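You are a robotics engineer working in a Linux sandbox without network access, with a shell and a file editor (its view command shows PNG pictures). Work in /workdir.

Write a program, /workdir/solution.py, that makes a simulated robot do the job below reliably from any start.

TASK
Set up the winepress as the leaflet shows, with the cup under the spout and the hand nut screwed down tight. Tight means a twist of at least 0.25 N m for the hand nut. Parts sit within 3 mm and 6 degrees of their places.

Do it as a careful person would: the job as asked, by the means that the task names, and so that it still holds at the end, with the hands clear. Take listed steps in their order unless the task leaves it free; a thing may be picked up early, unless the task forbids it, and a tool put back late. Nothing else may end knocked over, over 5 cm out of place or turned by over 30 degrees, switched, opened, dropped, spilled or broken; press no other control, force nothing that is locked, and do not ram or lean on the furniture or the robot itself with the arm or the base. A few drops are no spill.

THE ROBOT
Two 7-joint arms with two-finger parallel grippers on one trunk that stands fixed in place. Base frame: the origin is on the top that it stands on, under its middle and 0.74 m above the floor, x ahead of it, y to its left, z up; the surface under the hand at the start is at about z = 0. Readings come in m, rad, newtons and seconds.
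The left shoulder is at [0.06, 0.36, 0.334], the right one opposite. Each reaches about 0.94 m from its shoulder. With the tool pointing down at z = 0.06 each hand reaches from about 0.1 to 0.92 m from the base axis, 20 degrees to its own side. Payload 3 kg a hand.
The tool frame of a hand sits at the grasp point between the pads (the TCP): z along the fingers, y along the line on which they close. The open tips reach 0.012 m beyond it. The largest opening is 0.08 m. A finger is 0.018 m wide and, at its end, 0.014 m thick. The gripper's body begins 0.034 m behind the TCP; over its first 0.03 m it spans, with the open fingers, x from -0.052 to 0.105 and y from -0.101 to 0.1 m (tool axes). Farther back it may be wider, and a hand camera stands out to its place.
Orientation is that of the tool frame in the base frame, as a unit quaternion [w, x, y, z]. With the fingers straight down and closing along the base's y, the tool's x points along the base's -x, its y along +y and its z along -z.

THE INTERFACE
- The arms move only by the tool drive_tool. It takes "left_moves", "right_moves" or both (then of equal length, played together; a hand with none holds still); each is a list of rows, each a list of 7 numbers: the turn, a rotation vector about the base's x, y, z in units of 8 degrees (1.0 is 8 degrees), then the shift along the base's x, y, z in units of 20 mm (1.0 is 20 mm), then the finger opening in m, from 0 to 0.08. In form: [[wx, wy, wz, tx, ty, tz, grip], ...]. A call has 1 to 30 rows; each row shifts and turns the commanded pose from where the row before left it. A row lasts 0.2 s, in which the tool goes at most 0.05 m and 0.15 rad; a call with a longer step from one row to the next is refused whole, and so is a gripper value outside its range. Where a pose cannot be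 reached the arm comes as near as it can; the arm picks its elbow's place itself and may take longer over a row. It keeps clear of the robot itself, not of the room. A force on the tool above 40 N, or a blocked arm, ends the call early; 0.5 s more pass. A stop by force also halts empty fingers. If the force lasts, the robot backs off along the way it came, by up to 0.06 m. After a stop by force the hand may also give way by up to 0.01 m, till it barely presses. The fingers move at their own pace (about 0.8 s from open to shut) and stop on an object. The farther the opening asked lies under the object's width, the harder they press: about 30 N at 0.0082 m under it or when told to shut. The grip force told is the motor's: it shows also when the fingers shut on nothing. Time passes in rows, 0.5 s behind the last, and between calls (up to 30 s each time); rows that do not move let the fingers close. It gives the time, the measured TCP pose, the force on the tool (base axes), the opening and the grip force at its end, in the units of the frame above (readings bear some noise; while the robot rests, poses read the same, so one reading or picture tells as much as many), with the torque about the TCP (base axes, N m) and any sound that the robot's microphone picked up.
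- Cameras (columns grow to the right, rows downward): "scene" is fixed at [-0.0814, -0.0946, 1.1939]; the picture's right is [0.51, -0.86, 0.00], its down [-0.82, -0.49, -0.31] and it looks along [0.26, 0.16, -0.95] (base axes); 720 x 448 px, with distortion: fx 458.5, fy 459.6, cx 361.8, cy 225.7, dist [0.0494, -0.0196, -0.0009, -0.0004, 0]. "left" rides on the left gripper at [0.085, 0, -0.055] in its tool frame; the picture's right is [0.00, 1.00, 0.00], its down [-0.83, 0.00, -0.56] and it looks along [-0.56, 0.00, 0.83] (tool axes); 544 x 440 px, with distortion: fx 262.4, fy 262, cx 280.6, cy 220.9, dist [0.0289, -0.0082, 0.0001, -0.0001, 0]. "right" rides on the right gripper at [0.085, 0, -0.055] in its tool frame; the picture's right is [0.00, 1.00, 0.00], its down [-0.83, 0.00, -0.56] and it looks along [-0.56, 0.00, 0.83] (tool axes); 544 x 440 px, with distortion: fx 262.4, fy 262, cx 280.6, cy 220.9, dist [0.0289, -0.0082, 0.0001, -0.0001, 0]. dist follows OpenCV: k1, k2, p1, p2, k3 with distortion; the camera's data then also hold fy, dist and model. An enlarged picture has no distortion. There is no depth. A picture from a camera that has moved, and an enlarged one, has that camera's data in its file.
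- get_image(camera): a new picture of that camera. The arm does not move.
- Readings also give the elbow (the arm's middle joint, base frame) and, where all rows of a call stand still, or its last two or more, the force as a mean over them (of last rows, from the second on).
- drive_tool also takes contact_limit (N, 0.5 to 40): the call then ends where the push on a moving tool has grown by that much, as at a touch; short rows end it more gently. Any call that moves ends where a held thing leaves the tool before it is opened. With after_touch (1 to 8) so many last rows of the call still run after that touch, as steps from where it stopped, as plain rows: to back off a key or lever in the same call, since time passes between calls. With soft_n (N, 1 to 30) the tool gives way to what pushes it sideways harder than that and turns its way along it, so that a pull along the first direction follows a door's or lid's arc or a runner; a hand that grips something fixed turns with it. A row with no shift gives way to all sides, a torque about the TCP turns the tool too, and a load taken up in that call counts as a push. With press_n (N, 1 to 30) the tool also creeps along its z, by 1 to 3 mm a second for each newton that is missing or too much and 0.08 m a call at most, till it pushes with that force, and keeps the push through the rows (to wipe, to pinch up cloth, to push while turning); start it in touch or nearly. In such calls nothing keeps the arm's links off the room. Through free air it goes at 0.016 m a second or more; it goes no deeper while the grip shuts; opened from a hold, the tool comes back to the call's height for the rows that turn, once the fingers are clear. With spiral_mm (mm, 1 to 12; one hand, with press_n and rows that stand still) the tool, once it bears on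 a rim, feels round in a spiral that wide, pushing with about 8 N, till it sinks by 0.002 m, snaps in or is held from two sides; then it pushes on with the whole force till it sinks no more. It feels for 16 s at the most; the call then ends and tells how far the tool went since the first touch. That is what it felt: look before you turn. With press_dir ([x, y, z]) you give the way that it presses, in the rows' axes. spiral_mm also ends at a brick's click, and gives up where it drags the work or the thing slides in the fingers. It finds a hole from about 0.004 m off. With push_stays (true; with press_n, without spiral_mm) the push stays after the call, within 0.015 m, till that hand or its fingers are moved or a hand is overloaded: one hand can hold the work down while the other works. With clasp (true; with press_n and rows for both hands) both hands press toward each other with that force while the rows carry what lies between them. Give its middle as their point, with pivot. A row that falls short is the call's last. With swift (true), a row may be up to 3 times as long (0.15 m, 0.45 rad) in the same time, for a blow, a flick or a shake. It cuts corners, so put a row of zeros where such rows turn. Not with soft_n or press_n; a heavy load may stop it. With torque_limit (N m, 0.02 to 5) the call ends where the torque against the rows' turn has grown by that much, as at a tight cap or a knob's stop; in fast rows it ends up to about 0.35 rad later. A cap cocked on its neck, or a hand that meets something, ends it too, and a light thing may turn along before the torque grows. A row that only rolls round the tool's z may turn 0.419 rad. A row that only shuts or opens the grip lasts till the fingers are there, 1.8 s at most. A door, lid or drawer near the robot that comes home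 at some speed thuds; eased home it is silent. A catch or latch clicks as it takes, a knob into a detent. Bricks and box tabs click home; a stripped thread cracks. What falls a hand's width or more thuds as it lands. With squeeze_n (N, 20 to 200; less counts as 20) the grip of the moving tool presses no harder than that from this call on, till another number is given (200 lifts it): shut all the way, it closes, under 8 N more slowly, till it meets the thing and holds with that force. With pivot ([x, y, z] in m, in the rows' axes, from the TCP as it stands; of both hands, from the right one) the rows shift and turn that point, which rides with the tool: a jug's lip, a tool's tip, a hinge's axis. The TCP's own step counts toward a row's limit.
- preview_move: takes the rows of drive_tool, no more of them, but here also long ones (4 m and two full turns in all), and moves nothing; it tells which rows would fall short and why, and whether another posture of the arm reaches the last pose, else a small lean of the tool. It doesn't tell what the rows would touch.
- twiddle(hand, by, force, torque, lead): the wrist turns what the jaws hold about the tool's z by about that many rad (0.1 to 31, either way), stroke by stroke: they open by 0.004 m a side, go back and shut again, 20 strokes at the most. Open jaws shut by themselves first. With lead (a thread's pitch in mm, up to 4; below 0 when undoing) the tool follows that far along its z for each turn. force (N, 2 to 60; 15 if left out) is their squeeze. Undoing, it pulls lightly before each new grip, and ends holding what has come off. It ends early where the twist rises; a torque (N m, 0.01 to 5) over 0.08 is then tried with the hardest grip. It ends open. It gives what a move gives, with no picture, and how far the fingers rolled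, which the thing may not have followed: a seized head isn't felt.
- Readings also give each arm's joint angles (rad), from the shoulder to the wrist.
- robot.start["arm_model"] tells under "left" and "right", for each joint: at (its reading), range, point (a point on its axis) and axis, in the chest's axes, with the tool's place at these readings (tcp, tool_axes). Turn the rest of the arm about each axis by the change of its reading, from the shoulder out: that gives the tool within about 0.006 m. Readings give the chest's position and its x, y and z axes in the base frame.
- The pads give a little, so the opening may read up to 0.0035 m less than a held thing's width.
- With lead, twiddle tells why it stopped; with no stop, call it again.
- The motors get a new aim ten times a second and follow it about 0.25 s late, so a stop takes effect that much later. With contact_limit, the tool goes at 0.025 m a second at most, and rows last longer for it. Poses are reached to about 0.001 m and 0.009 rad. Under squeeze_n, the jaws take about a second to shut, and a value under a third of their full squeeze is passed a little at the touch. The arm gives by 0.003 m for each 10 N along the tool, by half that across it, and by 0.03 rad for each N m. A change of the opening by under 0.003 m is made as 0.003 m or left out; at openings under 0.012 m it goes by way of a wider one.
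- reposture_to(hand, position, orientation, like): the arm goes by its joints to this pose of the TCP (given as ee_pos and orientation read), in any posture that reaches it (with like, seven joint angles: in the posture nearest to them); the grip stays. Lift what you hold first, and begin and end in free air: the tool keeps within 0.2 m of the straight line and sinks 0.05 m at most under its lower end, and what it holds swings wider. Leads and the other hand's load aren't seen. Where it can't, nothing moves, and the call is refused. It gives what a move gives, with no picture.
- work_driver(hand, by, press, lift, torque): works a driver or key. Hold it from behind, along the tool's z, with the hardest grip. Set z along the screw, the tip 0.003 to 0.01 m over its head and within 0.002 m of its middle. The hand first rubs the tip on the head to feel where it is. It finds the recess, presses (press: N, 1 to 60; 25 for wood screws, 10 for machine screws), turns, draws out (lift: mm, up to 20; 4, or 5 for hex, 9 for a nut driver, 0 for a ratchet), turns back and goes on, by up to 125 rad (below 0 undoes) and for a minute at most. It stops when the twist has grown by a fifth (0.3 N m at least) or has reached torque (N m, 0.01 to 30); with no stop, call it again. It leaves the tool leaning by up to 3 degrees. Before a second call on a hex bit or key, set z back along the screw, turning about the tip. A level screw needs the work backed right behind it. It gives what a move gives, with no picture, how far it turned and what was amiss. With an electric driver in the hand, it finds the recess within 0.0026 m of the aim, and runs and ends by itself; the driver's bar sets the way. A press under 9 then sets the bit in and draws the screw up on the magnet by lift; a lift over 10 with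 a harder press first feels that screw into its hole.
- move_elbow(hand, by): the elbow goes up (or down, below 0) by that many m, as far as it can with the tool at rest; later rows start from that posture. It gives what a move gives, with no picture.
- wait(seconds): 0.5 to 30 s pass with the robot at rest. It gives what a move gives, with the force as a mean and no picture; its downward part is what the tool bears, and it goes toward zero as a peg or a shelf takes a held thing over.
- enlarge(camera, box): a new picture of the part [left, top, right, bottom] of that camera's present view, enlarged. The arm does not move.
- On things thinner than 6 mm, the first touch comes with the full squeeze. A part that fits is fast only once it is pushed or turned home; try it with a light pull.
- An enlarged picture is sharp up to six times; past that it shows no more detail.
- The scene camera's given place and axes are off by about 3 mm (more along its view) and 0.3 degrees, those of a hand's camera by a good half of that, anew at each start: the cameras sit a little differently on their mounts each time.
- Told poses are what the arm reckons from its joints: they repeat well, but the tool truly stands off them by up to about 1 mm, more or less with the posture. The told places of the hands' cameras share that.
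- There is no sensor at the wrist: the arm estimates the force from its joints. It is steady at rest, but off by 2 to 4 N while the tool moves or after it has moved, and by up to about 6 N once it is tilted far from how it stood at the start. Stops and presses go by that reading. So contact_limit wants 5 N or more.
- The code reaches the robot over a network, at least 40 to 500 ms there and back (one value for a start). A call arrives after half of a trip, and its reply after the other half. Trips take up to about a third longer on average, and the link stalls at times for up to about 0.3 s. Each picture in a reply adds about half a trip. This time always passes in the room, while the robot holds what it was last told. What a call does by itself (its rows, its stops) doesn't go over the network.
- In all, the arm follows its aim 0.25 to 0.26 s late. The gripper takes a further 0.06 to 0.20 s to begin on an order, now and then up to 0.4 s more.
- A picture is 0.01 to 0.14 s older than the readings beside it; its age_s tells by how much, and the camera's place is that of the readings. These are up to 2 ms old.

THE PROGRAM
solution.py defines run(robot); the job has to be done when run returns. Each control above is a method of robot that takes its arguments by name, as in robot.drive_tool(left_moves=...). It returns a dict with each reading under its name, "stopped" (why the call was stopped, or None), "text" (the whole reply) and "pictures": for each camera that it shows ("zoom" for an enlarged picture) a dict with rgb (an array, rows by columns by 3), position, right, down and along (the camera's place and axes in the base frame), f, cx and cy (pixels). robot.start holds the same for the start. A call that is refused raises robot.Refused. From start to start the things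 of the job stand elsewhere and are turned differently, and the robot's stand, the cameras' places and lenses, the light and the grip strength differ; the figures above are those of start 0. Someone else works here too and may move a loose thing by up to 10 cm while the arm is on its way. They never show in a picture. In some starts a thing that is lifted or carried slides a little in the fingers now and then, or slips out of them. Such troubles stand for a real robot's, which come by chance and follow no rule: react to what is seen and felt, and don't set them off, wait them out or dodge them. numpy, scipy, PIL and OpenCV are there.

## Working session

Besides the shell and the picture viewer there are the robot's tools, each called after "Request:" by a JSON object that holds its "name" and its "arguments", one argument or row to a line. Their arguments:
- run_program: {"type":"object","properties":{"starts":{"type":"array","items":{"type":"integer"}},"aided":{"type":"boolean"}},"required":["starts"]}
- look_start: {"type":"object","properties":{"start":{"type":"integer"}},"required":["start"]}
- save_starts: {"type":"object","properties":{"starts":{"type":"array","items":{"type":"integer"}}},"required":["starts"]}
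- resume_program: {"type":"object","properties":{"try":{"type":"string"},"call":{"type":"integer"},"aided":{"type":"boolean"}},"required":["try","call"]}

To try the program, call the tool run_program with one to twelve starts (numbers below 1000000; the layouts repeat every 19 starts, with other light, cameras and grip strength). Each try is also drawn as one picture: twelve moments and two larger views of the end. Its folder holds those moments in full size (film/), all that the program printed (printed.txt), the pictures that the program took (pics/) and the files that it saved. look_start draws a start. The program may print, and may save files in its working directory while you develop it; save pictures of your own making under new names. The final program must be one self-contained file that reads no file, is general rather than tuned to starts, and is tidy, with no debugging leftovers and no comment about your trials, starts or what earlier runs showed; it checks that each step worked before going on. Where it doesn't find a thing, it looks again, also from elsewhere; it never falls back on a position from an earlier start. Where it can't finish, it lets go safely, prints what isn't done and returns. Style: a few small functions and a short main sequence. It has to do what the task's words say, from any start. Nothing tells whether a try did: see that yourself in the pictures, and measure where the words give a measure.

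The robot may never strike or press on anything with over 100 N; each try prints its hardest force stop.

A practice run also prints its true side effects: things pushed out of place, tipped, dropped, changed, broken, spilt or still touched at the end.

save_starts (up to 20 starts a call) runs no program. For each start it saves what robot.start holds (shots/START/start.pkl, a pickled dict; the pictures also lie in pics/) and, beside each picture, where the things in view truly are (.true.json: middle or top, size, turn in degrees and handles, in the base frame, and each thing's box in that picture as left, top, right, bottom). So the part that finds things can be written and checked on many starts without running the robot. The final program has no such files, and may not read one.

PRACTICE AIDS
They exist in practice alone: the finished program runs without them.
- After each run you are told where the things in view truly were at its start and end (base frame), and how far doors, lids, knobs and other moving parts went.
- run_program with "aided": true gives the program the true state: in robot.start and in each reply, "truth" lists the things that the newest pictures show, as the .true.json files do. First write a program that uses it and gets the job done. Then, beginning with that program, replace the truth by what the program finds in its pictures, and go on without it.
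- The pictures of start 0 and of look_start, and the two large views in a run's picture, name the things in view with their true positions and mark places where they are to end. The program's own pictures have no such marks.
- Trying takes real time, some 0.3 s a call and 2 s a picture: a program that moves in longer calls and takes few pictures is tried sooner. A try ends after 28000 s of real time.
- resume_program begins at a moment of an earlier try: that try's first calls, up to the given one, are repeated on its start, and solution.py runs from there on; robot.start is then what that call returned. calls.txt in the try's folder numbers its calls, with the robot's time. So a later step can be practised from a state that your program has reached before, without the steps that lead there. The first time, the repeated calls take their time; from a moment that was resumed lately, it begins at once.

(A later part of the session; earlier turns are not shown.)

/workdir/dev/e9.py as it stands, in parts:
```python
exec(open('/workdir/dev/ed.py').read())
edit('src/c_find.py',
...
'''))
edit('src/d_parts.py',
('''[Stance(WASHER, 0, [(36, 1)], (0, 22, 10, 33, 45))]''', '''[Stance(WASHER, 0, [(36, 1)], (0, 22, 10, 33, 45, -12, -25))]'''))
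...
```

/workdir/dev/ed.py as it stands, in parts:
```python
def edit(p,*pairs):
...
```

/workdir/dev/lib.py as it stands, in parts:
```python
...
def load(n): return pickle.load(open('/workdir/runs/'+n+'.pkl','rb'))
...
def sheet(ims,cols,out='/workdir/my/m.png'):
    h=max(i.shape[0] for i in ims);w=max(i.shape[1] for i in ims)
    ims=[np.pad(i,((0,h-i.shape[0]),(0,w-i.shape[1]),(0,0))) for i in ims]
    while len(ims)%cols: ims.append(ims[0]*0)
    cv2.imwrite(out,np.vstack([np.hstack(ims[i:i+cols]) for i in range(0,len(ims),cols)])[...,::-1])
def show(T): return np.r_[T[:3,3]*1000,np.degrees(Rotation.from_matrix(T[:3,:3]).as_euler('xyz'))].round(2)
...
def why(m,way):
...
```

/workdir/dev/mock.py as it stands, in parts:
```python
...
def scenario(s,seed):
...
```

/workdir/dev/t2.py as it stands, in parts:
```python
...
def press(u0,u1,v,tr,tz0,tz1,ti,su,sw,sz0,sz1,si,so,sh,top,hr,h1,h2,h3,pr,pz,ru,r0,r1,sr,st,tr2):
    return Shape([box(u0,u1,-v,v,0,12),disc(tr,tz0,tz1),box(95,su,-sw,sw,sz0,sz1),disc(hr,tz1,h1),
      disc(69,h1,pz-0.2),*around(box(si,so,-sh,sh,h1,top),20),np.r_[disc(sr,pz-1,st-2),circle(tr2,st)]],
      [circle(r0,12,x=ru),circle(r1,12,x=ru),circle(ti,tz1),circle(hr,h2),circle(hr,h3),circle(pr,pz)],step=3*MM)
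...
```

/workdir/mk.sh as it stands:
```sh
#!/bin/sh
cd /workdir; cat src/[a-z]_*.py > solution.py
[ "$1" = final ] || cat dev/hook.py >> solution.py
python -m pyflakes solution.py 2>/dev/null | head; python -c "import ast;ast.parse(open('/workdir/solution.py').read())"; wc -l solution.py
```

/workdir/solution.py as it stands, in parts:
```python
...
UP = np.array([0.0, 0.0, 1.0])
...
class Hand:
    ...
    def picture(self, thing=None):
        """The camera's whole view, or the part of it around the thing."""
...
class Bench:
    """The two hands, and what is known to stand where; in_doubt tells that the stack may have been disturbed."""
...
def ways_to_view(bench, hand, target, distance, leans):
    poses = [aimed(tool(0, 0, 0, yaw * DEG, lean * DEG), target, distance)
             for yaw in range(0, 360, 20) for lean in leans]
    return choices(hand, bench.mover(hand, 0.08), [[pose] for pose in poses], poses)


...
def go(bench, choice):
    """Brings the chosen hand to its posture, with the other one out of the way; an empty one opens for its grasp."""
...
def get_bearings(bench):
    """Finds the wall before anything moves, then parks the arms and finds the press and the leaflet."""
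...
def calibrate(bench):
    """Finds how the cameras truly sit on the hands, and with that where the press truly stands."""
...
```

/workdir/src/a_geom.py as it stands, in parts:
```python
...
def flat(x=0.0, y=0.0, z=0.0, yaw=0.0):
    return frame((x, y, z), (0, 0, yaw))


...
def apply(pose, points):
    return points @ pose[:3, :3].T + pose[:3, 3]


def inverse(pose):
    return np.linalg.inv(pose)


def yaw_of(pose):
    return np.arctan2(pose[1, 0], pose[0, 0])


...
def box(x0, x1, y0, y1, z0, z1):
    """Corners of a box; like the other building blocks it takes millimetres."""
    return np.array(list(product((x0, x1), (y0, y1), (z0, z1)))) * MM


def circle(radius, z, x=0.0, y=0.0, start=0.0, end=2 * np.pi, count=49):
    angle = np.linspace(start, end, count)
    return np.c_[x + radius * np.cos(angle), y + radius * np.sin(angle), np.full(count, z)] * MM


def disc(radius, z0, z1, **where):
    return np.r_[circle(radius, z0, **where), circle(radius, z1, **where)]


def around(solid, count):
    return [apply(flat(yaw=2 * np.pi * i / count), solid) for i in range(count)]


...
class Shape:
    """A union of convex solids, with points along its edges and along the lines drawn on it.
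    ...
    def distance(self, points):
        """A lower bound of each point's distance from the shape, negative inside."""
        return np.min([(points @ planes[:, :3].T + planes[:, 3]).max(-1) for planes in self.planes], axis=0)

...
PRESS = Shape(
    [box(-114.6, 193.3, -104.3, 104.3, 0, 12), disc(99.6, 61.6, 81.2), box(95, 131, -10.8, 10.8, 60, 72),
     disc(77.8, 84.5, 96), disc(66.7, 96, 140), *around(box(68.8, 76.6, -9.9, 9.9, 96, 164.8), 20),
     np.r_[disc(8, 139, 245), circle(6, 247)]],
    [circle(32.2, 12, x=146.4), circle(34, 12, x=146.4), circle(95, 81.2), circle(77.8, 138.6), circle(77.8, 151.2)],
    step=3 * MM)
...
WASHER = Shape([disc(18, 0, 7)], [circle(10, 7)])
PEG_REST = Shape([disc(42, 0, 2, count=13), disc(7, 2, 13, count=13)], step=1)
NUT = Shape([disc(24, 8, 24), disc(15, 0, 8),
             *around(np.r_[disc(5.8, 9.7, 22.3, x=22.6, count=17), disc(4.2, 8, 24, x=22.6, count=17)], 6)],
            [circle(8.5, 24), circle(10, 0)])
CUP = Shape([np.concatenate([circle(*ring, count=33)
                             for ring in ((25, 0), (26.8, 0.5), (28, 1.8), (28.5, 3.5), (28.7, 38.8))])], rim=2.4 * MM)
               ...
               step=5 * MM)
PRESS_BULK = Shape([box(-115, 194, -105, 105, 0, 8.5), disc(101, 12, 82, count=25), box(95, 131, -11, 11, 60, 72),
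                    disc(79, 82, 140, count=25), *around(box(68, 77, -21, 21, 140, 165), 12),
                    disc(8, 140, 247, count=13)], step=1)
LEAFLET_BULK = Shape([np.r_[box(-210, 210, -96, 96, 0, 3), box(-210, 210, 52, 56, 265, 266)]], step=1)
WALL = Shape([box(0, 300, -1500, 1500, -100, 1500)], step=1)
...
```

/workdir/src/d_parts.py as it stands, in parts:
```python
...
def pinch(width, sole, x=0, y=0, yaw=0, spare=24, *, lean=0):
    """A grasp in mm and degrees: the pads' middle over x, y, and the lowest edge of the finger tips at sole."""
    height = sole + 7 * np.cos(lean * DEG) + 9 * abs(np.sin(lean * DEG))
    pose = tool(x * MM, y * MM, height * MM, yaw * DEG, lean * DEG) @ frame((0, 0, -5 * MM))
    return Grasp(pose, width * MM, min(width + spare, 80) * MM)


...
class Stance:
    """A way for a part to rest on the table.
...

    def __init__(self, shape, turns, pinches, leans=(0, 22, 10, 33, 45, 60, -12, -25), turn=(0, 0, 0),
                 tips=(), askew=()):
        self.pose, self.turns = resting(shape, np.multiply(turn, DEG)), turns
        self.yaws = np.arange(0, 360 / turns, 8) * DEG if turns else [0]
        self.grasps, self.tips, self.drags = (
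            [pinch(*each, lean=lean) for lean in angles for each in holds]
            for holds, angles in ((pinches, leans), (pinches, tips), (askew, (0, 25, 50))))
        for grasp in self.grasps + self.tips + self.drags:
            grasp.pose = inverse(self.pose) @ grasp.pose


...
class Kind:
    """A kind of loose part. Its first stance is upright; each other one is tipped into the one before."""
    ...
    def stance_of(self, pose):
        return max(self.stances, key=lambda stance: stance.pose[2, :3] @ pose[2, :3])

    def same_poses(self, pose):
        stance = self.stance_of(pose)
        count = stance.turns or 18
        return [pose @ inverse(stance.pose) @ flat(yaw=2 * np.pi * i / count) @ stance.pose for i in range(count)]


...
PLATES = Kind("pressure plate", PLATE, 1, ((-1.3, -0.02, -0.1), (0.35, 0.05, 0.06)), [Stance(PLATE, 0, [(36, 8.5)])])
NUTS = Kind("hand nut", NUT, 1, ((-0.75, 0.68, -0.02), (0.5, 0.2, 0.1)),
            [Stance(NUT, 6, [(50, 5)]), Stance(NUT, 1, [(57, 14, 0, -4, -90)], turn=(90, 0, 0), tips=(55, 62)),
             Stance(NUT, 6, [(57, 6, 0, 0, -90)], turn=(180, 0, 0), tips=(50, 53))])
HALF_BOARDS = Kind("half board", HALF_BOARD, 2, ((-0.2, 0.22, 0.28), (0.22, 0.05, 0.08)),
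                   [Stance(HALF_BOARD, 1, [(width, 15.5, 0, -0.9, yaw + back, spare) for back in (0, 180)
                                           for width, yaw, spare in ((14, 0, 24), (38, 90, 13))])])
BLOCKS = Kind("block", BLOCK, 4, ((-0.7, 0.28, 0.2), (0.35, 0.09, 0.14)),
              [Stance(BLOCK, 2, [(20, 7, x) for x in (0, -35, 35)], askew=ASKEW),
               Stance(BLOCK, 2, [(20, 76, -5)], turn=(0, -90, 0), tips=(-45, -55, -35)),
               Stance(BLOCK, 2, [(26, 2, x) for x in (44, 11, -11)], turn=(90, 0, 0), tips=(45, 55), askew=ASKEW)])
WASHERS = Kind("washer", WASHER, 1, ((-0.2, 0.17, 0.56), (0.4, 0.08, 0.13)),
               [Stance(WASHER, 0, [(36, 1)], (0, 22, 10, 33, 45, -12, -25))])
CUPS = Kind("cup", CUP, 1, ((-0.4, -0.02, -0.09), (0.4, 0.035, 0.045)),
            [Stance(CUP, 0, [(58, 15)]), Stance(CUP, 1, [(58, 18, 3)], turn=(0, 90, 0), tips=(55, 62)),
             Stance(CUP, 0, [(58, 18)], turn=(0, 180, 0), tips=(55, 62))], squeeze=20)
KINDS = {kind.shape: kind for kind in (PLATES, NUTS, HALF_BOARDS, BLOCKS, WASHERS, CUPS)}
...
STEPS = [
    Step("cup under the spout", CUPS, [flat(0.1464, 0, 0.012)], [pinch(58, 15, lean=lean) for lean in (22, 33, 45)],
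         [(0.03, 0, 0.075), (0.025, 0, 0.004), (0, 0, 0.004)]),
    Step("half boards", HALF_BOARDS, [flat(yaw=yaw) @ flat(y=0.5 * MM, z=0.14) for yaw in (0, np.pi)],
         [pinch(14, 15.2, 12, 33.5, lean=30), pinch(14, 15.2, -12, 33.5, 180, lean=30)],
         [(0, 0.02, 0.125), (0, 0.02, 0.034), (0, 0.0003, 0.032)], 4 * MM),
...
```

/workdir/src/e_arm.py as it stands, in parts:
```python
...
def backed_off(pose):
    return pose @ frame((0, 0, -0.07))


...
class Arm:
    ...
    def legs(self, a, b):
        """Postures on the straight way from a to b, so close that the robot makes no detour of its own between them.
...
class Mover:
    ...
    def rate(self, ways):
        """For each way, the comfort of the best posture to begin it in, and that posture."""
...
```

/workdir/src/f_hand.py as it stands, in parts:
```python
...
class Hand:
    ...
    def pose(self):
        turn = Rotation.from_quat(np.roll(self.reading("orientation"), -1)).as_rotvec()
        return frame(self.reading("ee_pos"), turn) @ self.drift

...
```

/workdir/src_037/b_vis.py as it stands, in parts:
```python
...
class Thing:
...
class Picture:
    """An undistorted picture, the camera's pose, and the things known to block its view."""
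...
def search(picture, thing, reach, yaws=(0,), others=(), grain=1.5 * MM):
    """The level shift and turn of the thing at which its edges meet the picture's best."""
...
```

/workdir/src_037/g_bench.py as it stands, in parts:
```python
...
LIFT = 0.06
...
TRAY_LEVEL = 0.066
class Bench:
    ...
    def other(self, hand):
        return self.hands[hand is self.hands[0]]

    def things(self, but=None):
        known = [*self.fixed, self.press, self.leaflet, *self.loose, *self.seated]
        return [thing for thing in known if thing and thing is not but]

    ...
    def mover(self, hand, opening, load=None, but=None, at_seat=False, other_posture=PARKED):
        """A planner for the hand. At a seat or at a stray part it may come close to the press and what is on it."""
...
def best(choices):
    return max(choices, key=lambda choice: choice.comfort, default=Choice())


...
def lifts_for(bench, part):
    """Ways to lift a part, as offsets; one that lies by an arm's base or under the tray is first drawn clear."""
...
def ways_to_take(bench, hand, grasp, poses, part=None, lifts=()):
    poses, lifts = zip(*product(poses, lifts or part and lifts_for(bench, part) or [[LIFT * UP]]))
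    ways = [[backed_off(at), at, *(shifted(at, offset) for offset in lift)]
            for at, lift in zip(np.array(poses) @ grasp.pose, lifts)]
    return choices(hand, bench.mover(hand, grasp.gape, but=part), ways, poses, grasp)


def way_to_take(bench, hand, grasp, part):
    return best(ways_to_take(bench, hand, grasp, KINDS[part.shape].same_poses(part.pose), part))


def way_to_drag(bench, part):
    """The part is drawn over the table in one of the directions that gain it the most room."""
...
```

```bash
cd /workdir && export OMP_NUM_THREADS=1 OPENBLAS_NUM_THREADS=1 && grep -m1 " press \[" runs/039_start164/log.txt | cut -c1-200; grep -m2 "press \[" runs/039_start164/log.txt | cut -c1-250; cat > dev/t71.py <<'E'
import sys; sys.argv=sys.argv[:1]
exec(open('/workdir/dev/mock.py').read())
b=scenario(12,0); b.press=Thing(PRESS,flat(0.395,0.15,0,-np.pi/2))
b.loose=[p for p in b.loose if p.shape is NUT]; b.fixed.append(Thing(PEG_REST,flat(0.457,0.395)))
part=Thing(WASHER,flat(0.4521,0.2507,0.0121)); b.loose.append(part)
print([(l[0]*1000).round().tolist() for l in lifts_for(b,part)])
for h in b.hands:
  for i,g in enumerate(WASHERS.stances[0].grasps):
    c=way_to_take(b,h,g,part); m=b.mover(h,g.gape,but=part)
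    poses=WASHERS.same_poses(part.pose)
    ways=[[backed_off(p@g.pose),p@g.pose] for p in poses]; cf,q=m.rate(ways)
    print(h.name,i,'%.2f'%c.comfort,cf.max().round(2))
    if h.name=='left' and i in (3,4):
        for w in ways[::1]:
            if 0<np.degrees(yaw_of(w[1]))+180<140: print('    ',show(w[1]).round(),why(m,w))
E
python dev/t71.py
```

```text
   4    6.1  wall [824.   0.   0.   0.   0.   0.] press [394.5 145.4   0.1   0.    0.  -90. ] 0.86 leaflet [674.5 402.5   0.3  -0.    0.  -93.6] 0.85
   4    6.1  wall [824.   0.   0.   0.   0.   0.] press [394.5 145.4   0.1   0.    0.  -90. ] 0.86 leaflet [674.5 402.5   0.3  -0.    0.  -93.6] 0.85
  32   52.5  press [395.2 149.    0.1   0.    0.  -90.1] [ 1.5  0.8  1.9 -0.   0.1  0. ] [-1.1  0.5 -1.4 -0.2  0.1  0. ]
[[9.0, 5.0, 5.0], [5.0, 9.0, 5.0], [0.0, 10.0, 5.0], [-5.0, 9.0, 5.0], [-35.0, 20.0, 5.0], [35.0, -20.0, 5.0], [10.0, -0.0, 5.0]]
left 0 -inf -inf
left 1 -inf -inf
left 2 -inf -inf
left 3 -inf -inf
     [ 455.  252.   28. -180.  -33. -160.] miss0 q4:0.74 PRESS_BULK:-18@30 | miss0 q4:0.73 PRESS_BULK:-18@30 | miss0 q4:0.78 PRESS_BULK:-18@30
     [ 454.  252.   28. -180.  -33. -140.] miss0 q4:0.67 PRESS_BULK:-25@20 | miss0 q4:0.64 PRESS_BULK:-25@20 | miss0 q4:0.71 PRESS_BULK:-25@20
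     [ 453.  253.   28. -180.  -33. -120.] miss0 q4:0.60 PRESS_BULK:-29@20 | miss0 q4:0.54 PRESS_BULK:-29@20 | miss0 q4:0.62 PRESS_BULK:-29@20
     [ 453.  253.   28. -180.  -33. -100.] miss0 q4:0.48 PRESS_BULK:-25@20 | miss0 q4:0.44 PRESS_BULK:-25@20 | miss0 q4:0.49 PRESS_BULK:-25@20
     [452. 253.  28. 180. -33. -80.] miss0 q4:0.37 PRESS_BULK:-18@26 | miss0 q4:0.35 PRESS_BULK:-18@26 | miss0 q4:0.37 PRESS_BULK:-18@26
     [451. 253.  28. 180. -33. -60.] miss0 q4:0.30 PRESS_BULK:-32@16 | miss0 q4:0.31 PRESS_BULK:-32@16 | miss0 q4:0.29 PRESS_BULK:-32@16
left 4 -inf -inf
     [ 455.  252.   28. -180.  -45. -160.] miss0 q4:0.90 PRESS_BULK:-18@30 | miss0 q4:0.88 PRESS_BULK:-18@30 | miss0 q4:0.94 PRESS_BULK:-18@30
     [ 455.  253.   28. -180.  -45. -140.] miss0 q4:0.80 PRESS_BULK:-5@20 | miss0 q4:0.76 PRESS_BULK:-5@20 | miss0 q4:0.84 PRESS_BULK:-5@20
     [ 454.  254.   28. -180.  -45. -120.] miss0 q4:0.69 PRESS_BULK:-7@20 | miss0 q4:0.63 PRESS_BULK:-7@20 | miss0 q4:0.72 PRESS_BULK:-7@20
     [ 453.  254.   28. -180.  -45. -100.] miss0 q4:0.56 PRESS_BULK:-5@20 | miss0 q4:0.51 PRESS_BULK:-5@20 | miss0 q4:0.57 PRESS_BULK:-5@20
     [451. 254.  28. 180. -45. -80.] miss0 q4:0.40 PRESS_BULK:-17@26 | miss0 q4:0.38 PRESS_BULK:-17@26 | miss0 q4:0.40 PRESS_BULK:-17@26
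     [450. 254.  28. 180. -45. -60.] miss0 q4:0.27 PRESS_BULK:-26@26 | miss0 q4:0.28 PRESS_BULK:-26@26 | miss0 q4:0.25 PRESS_BULK:-26@26
left 5 -inf -inf
left 6 -inf -inf
right 0 -inf -inf
right 1 -inf -inf
right 2 -inf -inf
right 3 -inf -inf
right 4 -inf -inf
right 5 -inf -inf
right 6 -inf -inf
```

```bash
cd /workdir && export OMP_NUM_THREADS=1 OPENBLAS_NUM_THREADS=1 && cat > dev/t72.py <<'E'
import re,glob,numpy as np
for f in sorted(glob.glob('/workdir/runs/0[23]*/log.txt')):
    if '035_' in f or '020_' in f: continue
    L=open(f).read().split('\n'); P=None
    for i,l in enumerate(L):
        m=re.match(r'\s*\d+\s+[\d.]+\s+press \[([^\]]*)\]',l)
        if m: P=np.array(m[1].split(),float)
        m=re.search(r'SLIP (\w+) \[([^\]]*)\] the (.*) slipped in the \w+ hand and fell',l)
        if m and P is not None:
            x=np.array(m[2].split(),float); out=''
            for k in L[i:i+150]:
                n=re.search(r'fit (book|on_top) (\w+) (0\.[89]\d|1\.00) \[([^\]]*)\]',k)
                if n: y=np.array(n[4].split(),float); out='%s r%.0f z%.0f tilt %.0f %.0f moved %.0f'%(n[2],np.linalg.norm(y[:2]-P[:2]),y[2],y[3],y[4],np.linalg.norm(y[:2]-x[:2])); break
            print(f[14:26],m[1][:5],m[3],'r%.0f z%.0f'%(np.linalg.norm(x[:2]-P[:2]),x[2]),'->',out)
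E
python dev/t72.py
```

```text
021_start58/ drive block r225 z55 -> 
021_start58/ repos pressure plate r159 z284 -> 
021_start59/ drive hand nut r357 z79 -> 
021_start60/ drive block r483 z87 -> 
021_start64/ repos block r201 z211 -> 
021_start66/ drive block r294 z49 -> 
021_start67/ repos half board r217 z304 -> 
021_start67/ drive block r307 z72 -> 
022_start100 drive half board r262 z61 -> 
022_start100 drive half board r262 z90 -> 
022_start101 repos block r233 z245 -> 
022_start106 drive washer r314 z81 -> 
028_start113 drive half board r277 z59 -> 
028_start114 repos half board r293 z155 -> 
028_start116 drive pressure plate r205 z79 -> 
028_start117 drive cup r240 z87 -> 
028_start117 repos hand nut r197 z129 -> 
028_start118 repos block r162 z177 -> 
028_start121 repos washer r148 z260 -> 
028_start121 drive washer r158 z52 -> 
028_start121 repos hand nut r308 z126 -> 
028_start123 repos block r298 z112 -> 
029_start1/l repos block r197 z115 -> BLOCK r246 z-0 tilt 0 -0 moved 52
029_start1/l repos washer r131 z231 -> BLOCK r246 z-0 tilt 0 -0 moved 153
029_start3/l repos washer r183 z138 -> WASHER r193 z0 tilt 0 0 moved 13
029_start3/l repos hand nut r165 z202 -> 
029_start3/l repos pressure plate r258 z82 -> 
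032_start126 repos block r429 z127 -> BLOCK r469 z-0 tilt 0 -0 moved 72
032_start126 repos hand nut r227 z150 -> NUT r229 z0 tilt -0 -0 moved 65
032_start128 repos half board r156 z222 -> HALF_BOARD r191 z1 tilt -4 -0 moved 81
032_start128 repos pressure plate r3 z313 -> PLATE r419 z-0 tilt 0 0 moved 419
034_start140 repos block r240 z158 -> BLOCK r274 z-0 tilt 0 -0 moved 45
038_start145 drive block r228 z61 -> BLOCK r218 z-0 tilt 0 0 moved 35
038_start145 drive block r227 z47 -> BLOCK r218 z-0 tilt 0 0 moved 33
038_start146 repos block r325 z116 -> BLOCK r319 z-0 tilt -0 0 moved 9
039_start149 repos half board r231 z127 -> HALF_BOARD r278 z-0 tilt -0 0 moved 67
039_start150 repos block r284 z127 -> BLOCK r258 z0 tilt -0 -0 moved 47
039_start164 repos washer r119 z299 -> 
```

```bash
cd /workdir && export OMP_NUM_THREADS=1 OPENBLAS_NUM_THREADS=1 && cat > dev/t73.py <<'E'
import sys; A=sys.argv[1:]; sys.argv=sys.argv[:1]
exec(open('/workdir/dev/mock.py').read())
if len(A)>1: exec(A[1])
def options(b,part):
    k=KINDS[part.shape]; st=k.stance_of(part.pose)
    gs=st.tips+st.grasps+([g for s in STEPS if s.kind is k for g in s.grasps] if st is k.stances[0] else [])
    for g in gs:
        for h in b.hands:
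            if way_to_take(b,h,g,part): return 'take'
    return 'drag' if way_to_drag(b,part) else None
for k in eval(A[0]):
    rng=np.random.default_rng(0); res=[]
    for n in range(40):
        s=[12,0,15,3,13][n%5]; b=scenario(s,0); b.loose=[]
        while True:
            a,r=rng.uniform(0,2*np.pi),rng.uniform(0.095,0.15); x,y=r*np.cos(a),r*np.sin(a)
            on=-0.1146<x<0.1933 and abs(y)<0.1043
            st=k.stances[0] if k is not BLOCKS else k.stances[rng.choice([0,2])]
            t=Thing(k.shape,b.press.pose@flat(x,y,0.012*on,rng.uniform(0,7))@st.pose)
            pts=apply(t.pose,t.shape.edges[:,0])
            cup=Thing(CUP,b.press.pose@STEPS[0].seats[0])
            if b.press.distance(pts).min()>-0.0003 and (k is CUPS or cup.distance(pts).min()>0): break
        if k is not CUPS: b.seated=[cup]
        b.loose=[t]; o=options(b,t); res.append((round(r*1000),'B' if on else 'T',o,s,round(np.degrees(a))))
    print(k.name,'fail',sum(o[2] is None for o in res),'of',len(res),sorted((o[0],o[1],o[3],o[4]) for o in res if o[2] is None),flush=True)
E
(timeout 570 python dev/t73.py "[WASHERS,NUTS,PLATES]" > my/a.txt 2>&1 & timeout 570 python dev/t73.py "[BLOCKS,HALF_BOARDS]" > my/b.txt 2>&1; wait); cat my/a.txt my/b.txt
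```

```text
washer fail 27 of 40 [(97, 'B', 3, 309), (100, 'B', 13, 188), (101, 'B', 0, 336), (102, 'B', 0, 340), (103, 'B', 3, 121), (106, 'B', 3, 208), (106, 'B', 12, 146), (107, 'B', 3, 320), (107, 'B', 12, 320), (108, 'B', 13, 287), (109, 'B', 15, 202), (109, 'B', 15, 310), (110, 'B', 12, 229), (110, 'B', 12, 235), (110, 'B', 13, 111), (111, 'B', 0, 209), (114, 'B', 13, 214), (116, 'B', 0, 222), (116, 'B', 15, 21), (119, 'B', 0, 124), (120, 'B', 12, 342), (123, 'B', 12, 317), (123, 'T', 13, 273), (126, 'B', 3, 129), (127, 'T', 13, 104), (130, 'B', 3, 38), (140, 'B', 15, 337)]
hand nut fail 27 of 40 [(95, 'B', 12, 206), (97, 'B', 3, 309), (100, 'B', 3, 261), (100, 'B', 13, 188), (101, 'B', 3, 336), (102, 'B', 0, 340), (103, 'B', 15, 121), (106, 'B', 13, 146), (107, 'B', 13, 320), (107, 'B', 13, 320), (108, 'B', 3, 287), (109, 'B', 3, 202), (109, 'B', 15, 310), (110, 'B', 12, 229), (110, 'B', 12, 235), (110, 'B', 13, 111), (111, 'B', 12, 209), (116, 'B', 12, 222), (116, 'B', 15, 21), (119, 'B', 15, 124), (122, 'B', 15, 26), (126, 'B', 15, 129), (130, 'B', 15, 38), (132, 'B', 13, 45), (140, 'B', 15, 337), (141, 'B', 0, 24), (146, 'T', 12, 289)]
pressure plate fail 29 of 40 [(95, 'B', 13, 206), (97, 'B', 15, 309), (99, 'B', 3, 26), (100, 'B', 0, 261), (100, 'B', 3, 188), (100, 'B', 15, 205), (103, 'B', 13, 121), (106, 'B', 0, 146), (106, 'B', 15, 208), (107, 'B', 0, 320), (107, 'B', 15, 320), (108, 'B', 12, 287), (109, 'B', 0, 310), (109, 'B', 12, 202), (110, 'B', 3, 111), (110, 'B', 12, 229), (110, 'B', 15, 235), (112, 'B', 12, 243), (114, 'B', 0, 214), (116, 'B', 13, 222), (116, 'B', 15, 301), (117, 'B', 13, 41), (118, 'B', 3, 130), (118, 'B', 12, 304), (119, 'B', 13, 124), (121, 'B', 0, 329), (121, 'B', 15, 314), (122, 'B', 13, 228), (126, 'B', 12, 129)]
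block fail 15 of 40 [(96, 'B', 3, 259), (98, 'B', 0, 311), (99, 'B', 12, 131), (99, 'B', 13, 334), (100, 'B', 15, 316), (105, 'B', 12, 114), (105, 'B', 13, 115), (106, 'B', 3, 146), (107, 'B', 15, 320), (109, 'B', 0, 202), (110, 'B', 3, 111), (117, 'B', 12, 32), (123, 'B', 13, 317), (129, 'T', 15, 264), (140, 'T', 13, 253)]
half board fail 28 of 40 [(95, 'B', 12, 206), (97, 'B', 15, 309), (100, 'B', 0, 205), (100, 'B', 13, 188), (100, 'B', 15, 261), (101, 'B', 3, 336), (103, 'B', 3, 121), (104, 'B', 13, 126), (106, 'B', 3, 208), (106, 'B', 12, 146), (107, 'B', 15, 320), (107, 'B', 15, 320), (108, 'B', 13, 287), (109, 'B', 0, 202), (109, 'B', 15, 310), (110, 'B', 3, 235), (110, 'B', 12, 229), (110, 'B', 13, 111), (111, 'B', 0, 209), (112, 'B', 12, 243), (114, 'B', 0, 214), (117, 'B', 3, 41), (119, 'B', 12, 124), (121, 'B', 3, 314), (121, 'B', 12, 329), (126, 'B', 12, 129), (127, 'B', 3, 323), (130, 'B', 15, 38)]
```

```bash
cd /workdir && ls runs/039_start164/pics | grep zoom.png | head -12; python - <<'E'
exec(open('/workdir/dev/lib.py').read())
fs=sorted(glob.glob('/workdir/runs/039_start164/pics/*_zoom.png'))[2:10]
ims=[np.array(Image.open(f).convert('RGB')) for f in fs]
sheet(ims[:6],3)
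E
```

```text
001_zoom.png
002_zoom.png
010_zoom.png
014_zoom.png
019_zoom.png
023_zoom.png
028_zoom.png
031_zoom.png
037_zoom.png
040_zoom.png
045_zoom.png
046_zoom.png
```

View /workdir/my/m.png

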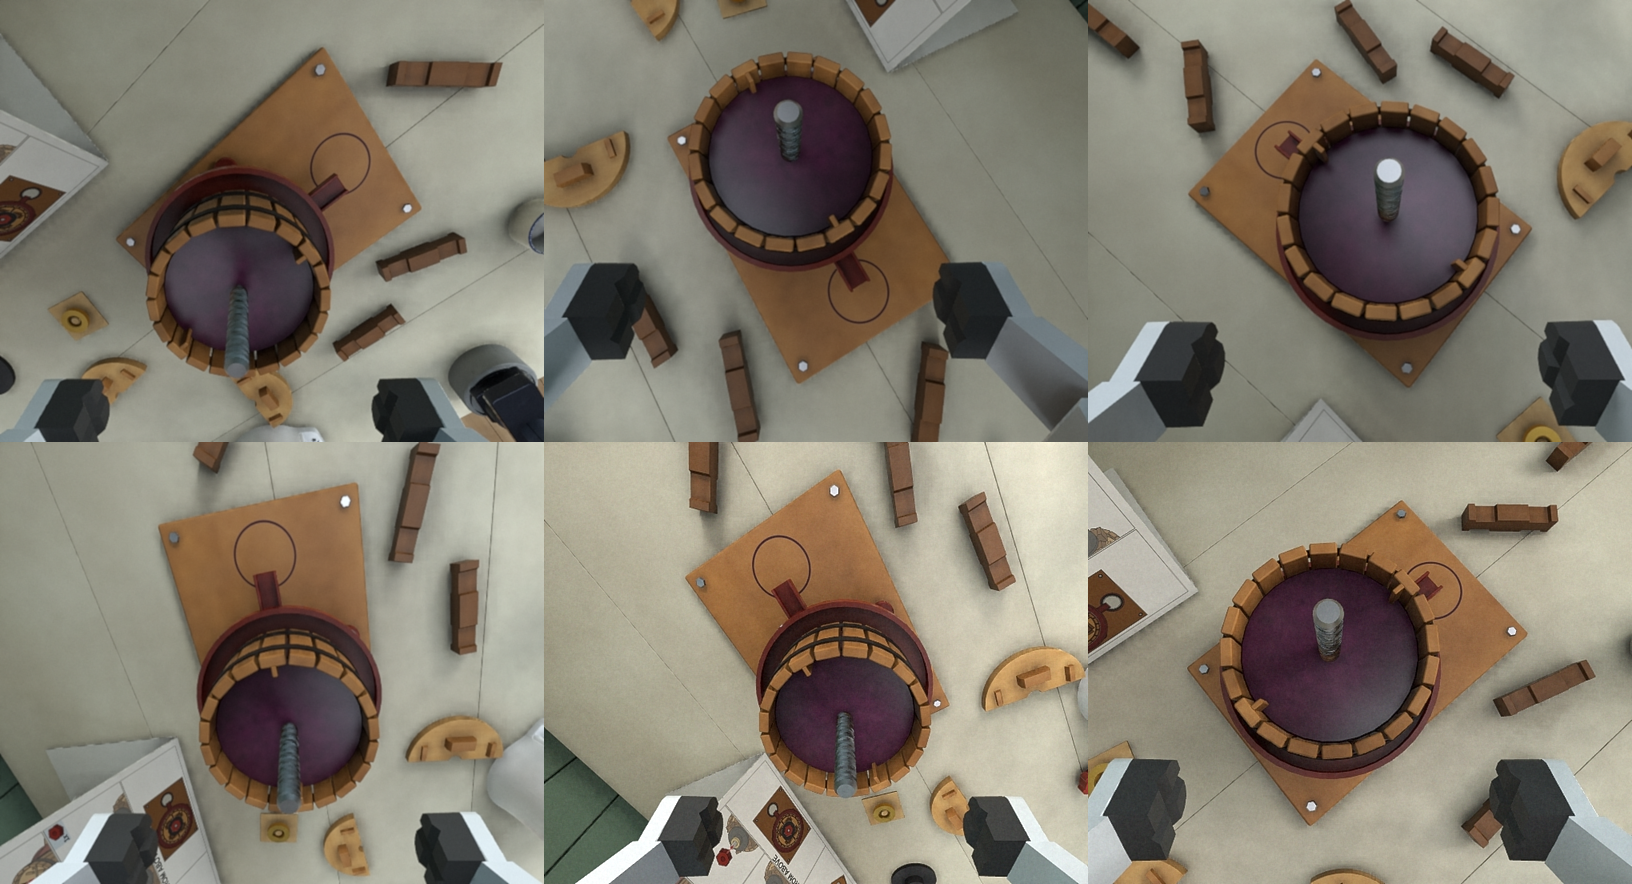

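```bash
cd /workdir && ./mk.sh && cat > dev/legs.py <<'E'


def run(robot):
    bench = Bench(robot)
    get_bearings(bench); calibrate(bench)
    out = []
    for hand in bench.hands:
        views = [v for v in ways_to_view(bench, hand, apply(bench.press.pose, 0.04 * UP), 0.3, (-25,)) if v.comfort > 0.5]
        for v in views[::2]:
            with suppress(Trouble):
                go(bench, v); p = hand.picture(bench.press); out.append((p.data, p.pose))
    pickle.dump((out, bench.press.pose), open('legs.pkl', 'wb'))
E
cat dev/legs.py >> solution.py
```

```text
1774 solution.py
```

Request:
{"name": "run_program", "arguments": {
  "starts": [0]
}}

```text
start 0: the program ran to its end; ended at 164 s after 92 calls; force stops 0; side effects: none; picture: runs/040_start0/film.png
truly, at the start (base frame, m): half board middle [0.229, 0.327, 0.015], turned 161.0 degrees; notched block middle [0.237, -0.387, 0.013], turned 15.0 degrees; notched block middle [0.174, -0.176, 0.013], turned -133.0 degrees; half board middle [0.395, 0.409, 0.015], turned -84.0 degrees; notched block middle [0.186, -0.008, 0.013], turned -121.0 degrees; notched block middle [0.313, -0.257, 0.013], turned -47.0 degrees; pressure plate middle [0.501, 0.234, 0.011], turned -69.0 degrees; thick washer middle [0.505, 0.411, 0.012], turned -87.0 degrees; enamel cup middle [0.642, 0.068, 0.02], turned 127.0 degrees; hand nut middle [0.183, 0.176, 0.012], turned -128.0 degrees; peg rest middle [0.505, 0.411, 0.007], turned -87.0 degrees; leaflet middle [0.694, 0.404, 0.133], turned -86.0 degrees
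truly, at the end (base frame, m): half board middle [0.229, 0.327, 0.015], turned 161.0 degrees; half board middle [0.395, 0.409, 0.015], turned -84.0 degrees; notched block middle [0.186, -0.008, 0.013], turned -121.0 degrees; notched block middle [0.313, -0.257, 0.013], turned -47.0 degrees; pressure plate middle [0.501, 0.234, 0.011], turned -69.0 degrees; thick washer middle [0.505, 0.411, 0.012], turned -87.0 degrees; enamel cup middle [0.642, 0.068, 0.02], turned 127.0 degrees; peg rest middle [0.505, 0.411, 0.007], turned -87.0 degrees
```

```bash
cd /workdir && ./mk.sh && python - <<'E'
exec(open('/workdir/dev/lib.py').read())
out,P=pickle.load(open('/workdir/runs/040_start0/legs.pkl','rb'))
print(len(out),[round(np.degrees(np.arctan2(*apply(inverse(P),p[:3,3])[1::-1]))) for d,p in out])
az=np.array([np.degrees(np.arctan2(*apply(inverse(P),p[:3,3])[1::-1])) for d,p in out])
pick_=[np.argmin(np.abs((az-a+180)%360-180)) for a in (0,60,120,180,240,300)]
sheet([np.asarray(out[i][0]['rgb']) for i in pick_],3); print(pick_,az[pick_].round())
E
```

```text
1774 solution.py
16 [-90, -50, 10, 50, 90, 130, 170, -90, -50, -10, 30, 70, 110, 150, -170, -110]
[np.int64(9), np.int64(3), np.int64(5), np.int64(14), np.int64(15), np.int64(8)] [ -10.   50.  130. -170. -110.  -50.]
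```

View /workdir/my/m.png

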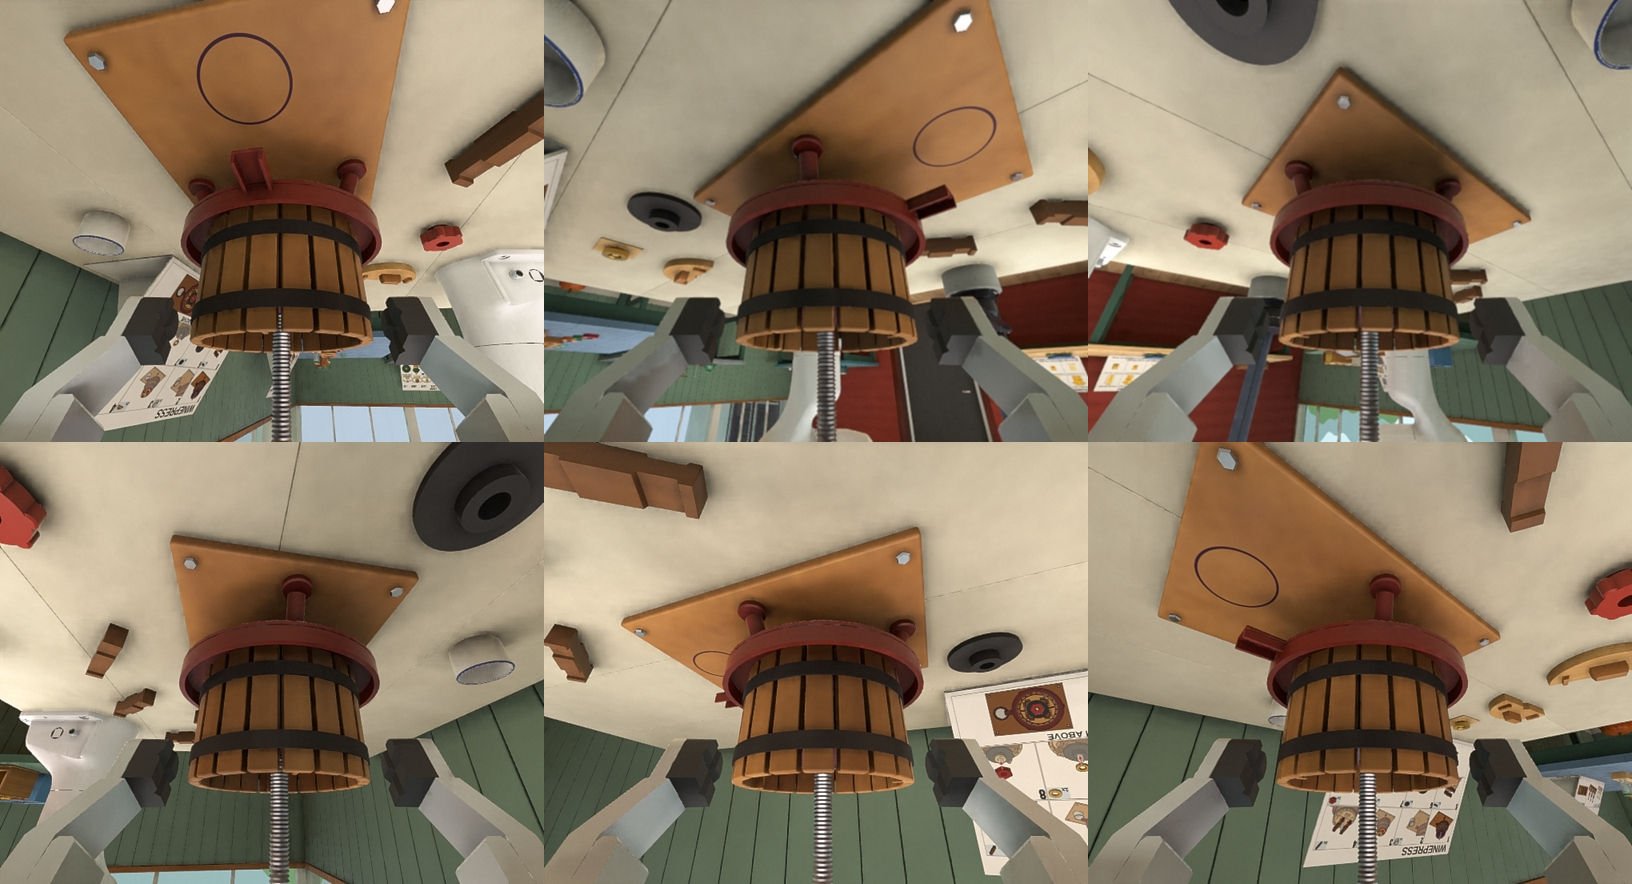

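```bash
cd /workdir && python - <<'E'
exec(open('/workdir/dev/lib.py').read())
out,P=pickle.load(open('/workdir/runs/040_start0/legs.pkl','rb'))
def back(i,u,v,z):
    d,T=out[i]; p=Picture(d,T); ray=T[:3,:3]@np.array([(u-p.centre[0])/p.focus,(v-p.centre[1])/p.focus,1])
    x=p.eye+ray*(z-p.eye[2])/ray[2]; x=apply(inverse(P),x)*1000; return x[:2].round(1),np.hypot(*x[:2]).round(1),np.degrees(np.arctan2(x[1],x[0])).round(1)
print('foot',back(3,807-544,146,0.016),back(3,791-544,146,0.016),back(3,823-544,146,0.016),back(3,807-544,135,0.013))
print('foot',back(14,297,584-442,0.016),back(14,282,584-442,0.016),back(14,312,584-442,0.016),back(14,297,575-442,0.013))
print('foot',back(8,1385-1088,585-442,0.016),back(8,1385-1088,575-442,0.013))
print('bolt',back(9,97,61,0.016),back(3,963-544,21,0.016),back(14,190,563-442,0.016),back(14,396,591-442,0.016),back(15,903-544,558-442,0.016))
E
```

```text
foot (array([47. , 80.1]), np.float64(92.8), np.float64(59.6)) (array([36.3, 89.2]), np.float64(96.3), np.float64(67.8)) (array([57.7, 71. ]), np.float64(91.5), np.float64(50.9)) (array([53.5, 87.1]), np.float64(102.2), np.float64(58.4))
foot (array([-94.9,  -1.5]), np.float64(94.9), np.float64(-179.1)) (array([-92.6, -14.3]), np.float64(93.7), np.float64(-171.2)) (array([-97.1,  11.4]), np.float64(97.8), np.float64(173.3)) (array([-102.,   -3.]), np.float64(102.0), np.float64(-178.3))
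foot (array([ 45.8, -80.8]), np.float64(92.9), np.float64(-60.5)) (array([ 51.5, -87. ]), np.float64(101.0), np.float64(-59.4))
bolt (array([180.2,  88. ]), np.float64(200.5), np.float64(26.0)) (array([180.6,  91.3]), np.float64(202.3), np.float64(26.8)) (array([-101.5,  -90.7]), np.float64(136.1), np.float64(-138.2)) (array([-102.2,   87.9]), np.float64(134.8), np.float64(139.3)) (array([-100.7,  -92. ]), np.float64(136.4), np.float64(-137.6))
```

```bash
cd /workdir && export OMP_NUM_THREADS=1 OPENBLAS_NUM_THREADS=1 && cp -r src src_039 && python - <<'E'
exec(open('/workdir/dev/ed.py').read())
edit('src/a_geom.py',(('PRESS_BULK = ','LEAFLET_BULK'),'''PRESS_BULK = Shape([box(-115, 194, -105, 105, 0, 8.5), *around(disc(11, 12, 60, x=-89, count=9), 3),
                    disc(101, 60, 82, count=25), box(95, 131, -11, 11, 60, 72), disc(79, 82, 140, count=25),
                    *around(box(68, 77, -21, 21, 140, 165), 12), disc(8, 140, 247, count=13)], step=1)
'''))
edit('src/d_parts.py',('leans=(0, 22, 10, 33, 45, 60, -12, -25), turn','leans=(0, 22, 10, 33, 45, 53, 60, -12, -25, -35), turn'),
('''WASHERS = Kind("washer", WASHER, 1, ((-0.2, 0.17, 0.56), (0.4, 0.08, 0.13)),
               [Stance(WASHER, 0, [(36, 1)], (0, 22, 10, 33, 45, -12, -25))])''','''WASHERS = Kind("washer", WASHER, 1, ((-0.2, 0.17, 0.56), (0.4, 0.08, 0.13)), [Stance(WASHER, 0, [(36, 1)])])'''))
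edit('dev/t73.py',("and (k is CUPS","and min(np.hypot(*(apply(inverse(b.press.pose),pts)[:,:2]-0.089*np.array([np.cos(z),np.sin(z)])).T).min() for z in (np.pi/3,np.pi,-np.pi/3))>0.012 and (k is CUPS"))
E
(timeout 570 python dev/t73.py "[WASHERS,NUTS,PLATES]" > my/a.txt 2>&1 & timeout 570 python dev/t73.py "[BLOCKS,HALF_BOARDS]" > my/b.txt 2>&1; wait); cat my/a.txt my/b.txt
```

```text
washer fail 18 of 40 [(95, 'B', 0, 206), (101, 'B', 13, 336), (102, 'B', 13, 340), (103, 'B', 15, 121), (106, 'B', 12, 208), (107, 'B', 0, 320), (107, 'B', 13, 320), (110, 'B', 12, 229), (110, 'B', 15, 111), (111, 'B', 13, 209), (116, 'B', 12, 21), (116, 'B', 12, 222), (119, 'B', 13, 124), (120, 'B', 3, 342), (122, 'B', 3, 26), (123, 'B', 3, 317), (127, 'T', 15, 104), (140, 'B', 15, 337)]
hand nut fail 21 of 40 [(95, 'B', 12, 206), (99, 'B', 0, 26), (100, 'B', 3, 261), (101, 'B', 12, 336), (102, 'B', 3, 340), (103, 'B', 12, 121), (106, 'B', 13, 208), (107, 'B', 0, 320), (109, 'B', 12, 202), (110, 'B', 0, 111), (110, 'B', 12, 229), (116, 'B', 13, 21), (116, 'B', 13, 222), (119, 'B', 13, 124), (122, 'B', 15, 26), (123, 'B', 15, 317), (127, 'B', 13, 33), (130, 'B', 13, 38), (132, 'B', 3, 45), (140, 'B', 15, 337), (141, 'B', 3, 24)]
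pressure plate fail 8 of 40 [(99, 'B', 12, 26), (100, 'B', 13, 261), (103, 'B', 0, 121), (104, 'B', 13, 126), (110, 'B', 12, 229), (110, 'B', 12, 235), (115, 'B', 12, 243), (119, 'B', 13, 124)]
block fail 9 of 40 [(96, 'B', 12, 259), (99, 'B', 0, 334), (105, 'B', 3, 115), (105, 'B', 13, 114), (106, 'B', 15, 146), (110, 'B', 15, 111), (121, 'B', 15, 27), (123, 'B', 3, 317), (126, 'B', 15, 311)]
half board fail 20 of 40 [(100, 'B', 13, 261), (101, 'B', 3, 336), (103, 'B', 0, 121), (104, 'B', 13, 126), (106, 'B', 12, 143), (106, 'B', 15, 146), (108, 'B', 3, 110), (109, 'B', 12, 235), (110, 'B', 0, 235), (110, 'B', 12, 229), (110, 'B', 15, 111), (111, 'B', 13, 143), (112, 'B', 0, 243), (112, 'B', 0, 313), (114, 'B', 12, 214), (115, 'B', 0, 243), (119, 'B', 12, 124), (122, 'B', 12, 228), (126, 'B', 13, 129), (127, 'B', 12, 130)]
```

```bash
cd /workdir && export OMP_NUM_THREADS=1 OPENBLAS_NUM_THREADS=1 && cat > dev/rake.py <<'E'
def tray_gap(bench, points):
    return bench.press.distance(np.c_[points[:, :2], np.maximum(points[:, 2], TRAY_LEVEL)]).min()
def way_to_drag(bench, part):
    kind, skin = KINDS[part.shape], apply(part.pose, part.shape.skin)
    others = [Thing(WALL, bench.wall @ flat(x=-0.1)), Thing(PRESS_BULK,bench.press.pose), *[t for t in bench.things(but=part) if t is not bench.press]]
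    def room(shift):
        return sum(min(other.distance(skin + share * shift).min() for other in others) for share in (0.25, 0.5, 1))+min(tray_gap(bench,skin+shift),0.03)
    shifts = [shift for shift in sorted(circle(60, 0, count=13)[1:], key=room)[-3:] if room(shift) > room(0)]
    lifts = [[shift, shift + LIFT * UP] for shift in shifts]
    return best(way for hand, grasp in product(bench.hands, kind.stance_of(part.pose).drags) if lifts
                for way in ways_to_take(bench, hand, grasp, kind.same_poses(part.pose), part, lifts))
def _add(st,pins,leans=(25,45,55)):
    for l in leans:
        for p in pins:
            g=pinch(*p,lean=l); g.pose=inverse(st.pose)@g.pose; st.drags.append(g)
_add(WASHERS.stances[0],[(0,6,14,0,0,2)])
_add(NUTS.stances[0],[(0,23,16,0,y,2) for y in (0,)])
_add(PLATES.stances[0],[(0,5.5,34,0,0,2)])
_add(HALF_BOARDS.stances[0],[(0,13,x,y,yaw,2) for x,y,yaw in ((58,-22,0),(-58,-22,180),(0,24,90),(30,-26,-90),(-30,-26,-90),(35,12,45),(-35,12,135))])
E
(timeout 570 python dev/t73.py "[WASHERS,NUTS,PLATES]" "exec(open('/workdir/dev/rake.py').read())" > my/a.txt 2>&1 & timeout 570 python dev/t73.py "[BLOCKS,HALF_BOARDS]" "exec(open('/workdir/dev/rake.py').read())" > my/b.txt 2>&1; wait); cat my/a.txt my/b.txt
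```

```text
washer fail 5 of 40 [(95, 'B', 0, 206), (103, 'B', 15, 121), (110, 'B', 12, 229), (110, 'B', 15, 111), (119, 'B', 13, 124)]
hand nut fail 11 of 40 [(95, 'B', 12, 206), (99, 'B', 0, 26), (100, 'B', 3, 261), (101, 'B', 12, 336), (102, 'B', 3, 340), (103, 'B', 12, 121), (106, 'B', 13, 208), (110, 'B', 12, 229), (119, 'B', 13, 124), (123, 'B', 15, 317), (140, 'B', 15, 337)]
pressure plate fail 4 of 40 [(104, 'B', 13, 126), (110, 'B', 12, 235), (115, 'B', 12, 243), (119, 'B', 13, 124)]
block fail 9 of 40 [(96, 'B', 12, 259), (99, 'B', 0, 334), (105, 'B', 3, 115), (105, 'B', 13, 114), (106, 'B', 15, 146), (110, 'B', 15, 111), (121, 'B', 15, 27), (123, 'B', 3, 317), (126, 'B', 15, 311)]
half board fail 8 of 40 [(101, 'B', 3, 336), (104, 'B', 13, 126), (108, 'B', 3, 110), (110, 'B', 12, 229), (110, 'B', 15, 111), (119, 'B', 12, 124), (122, 'B', 12, 228), (126, 'B', 13, 129)]
```

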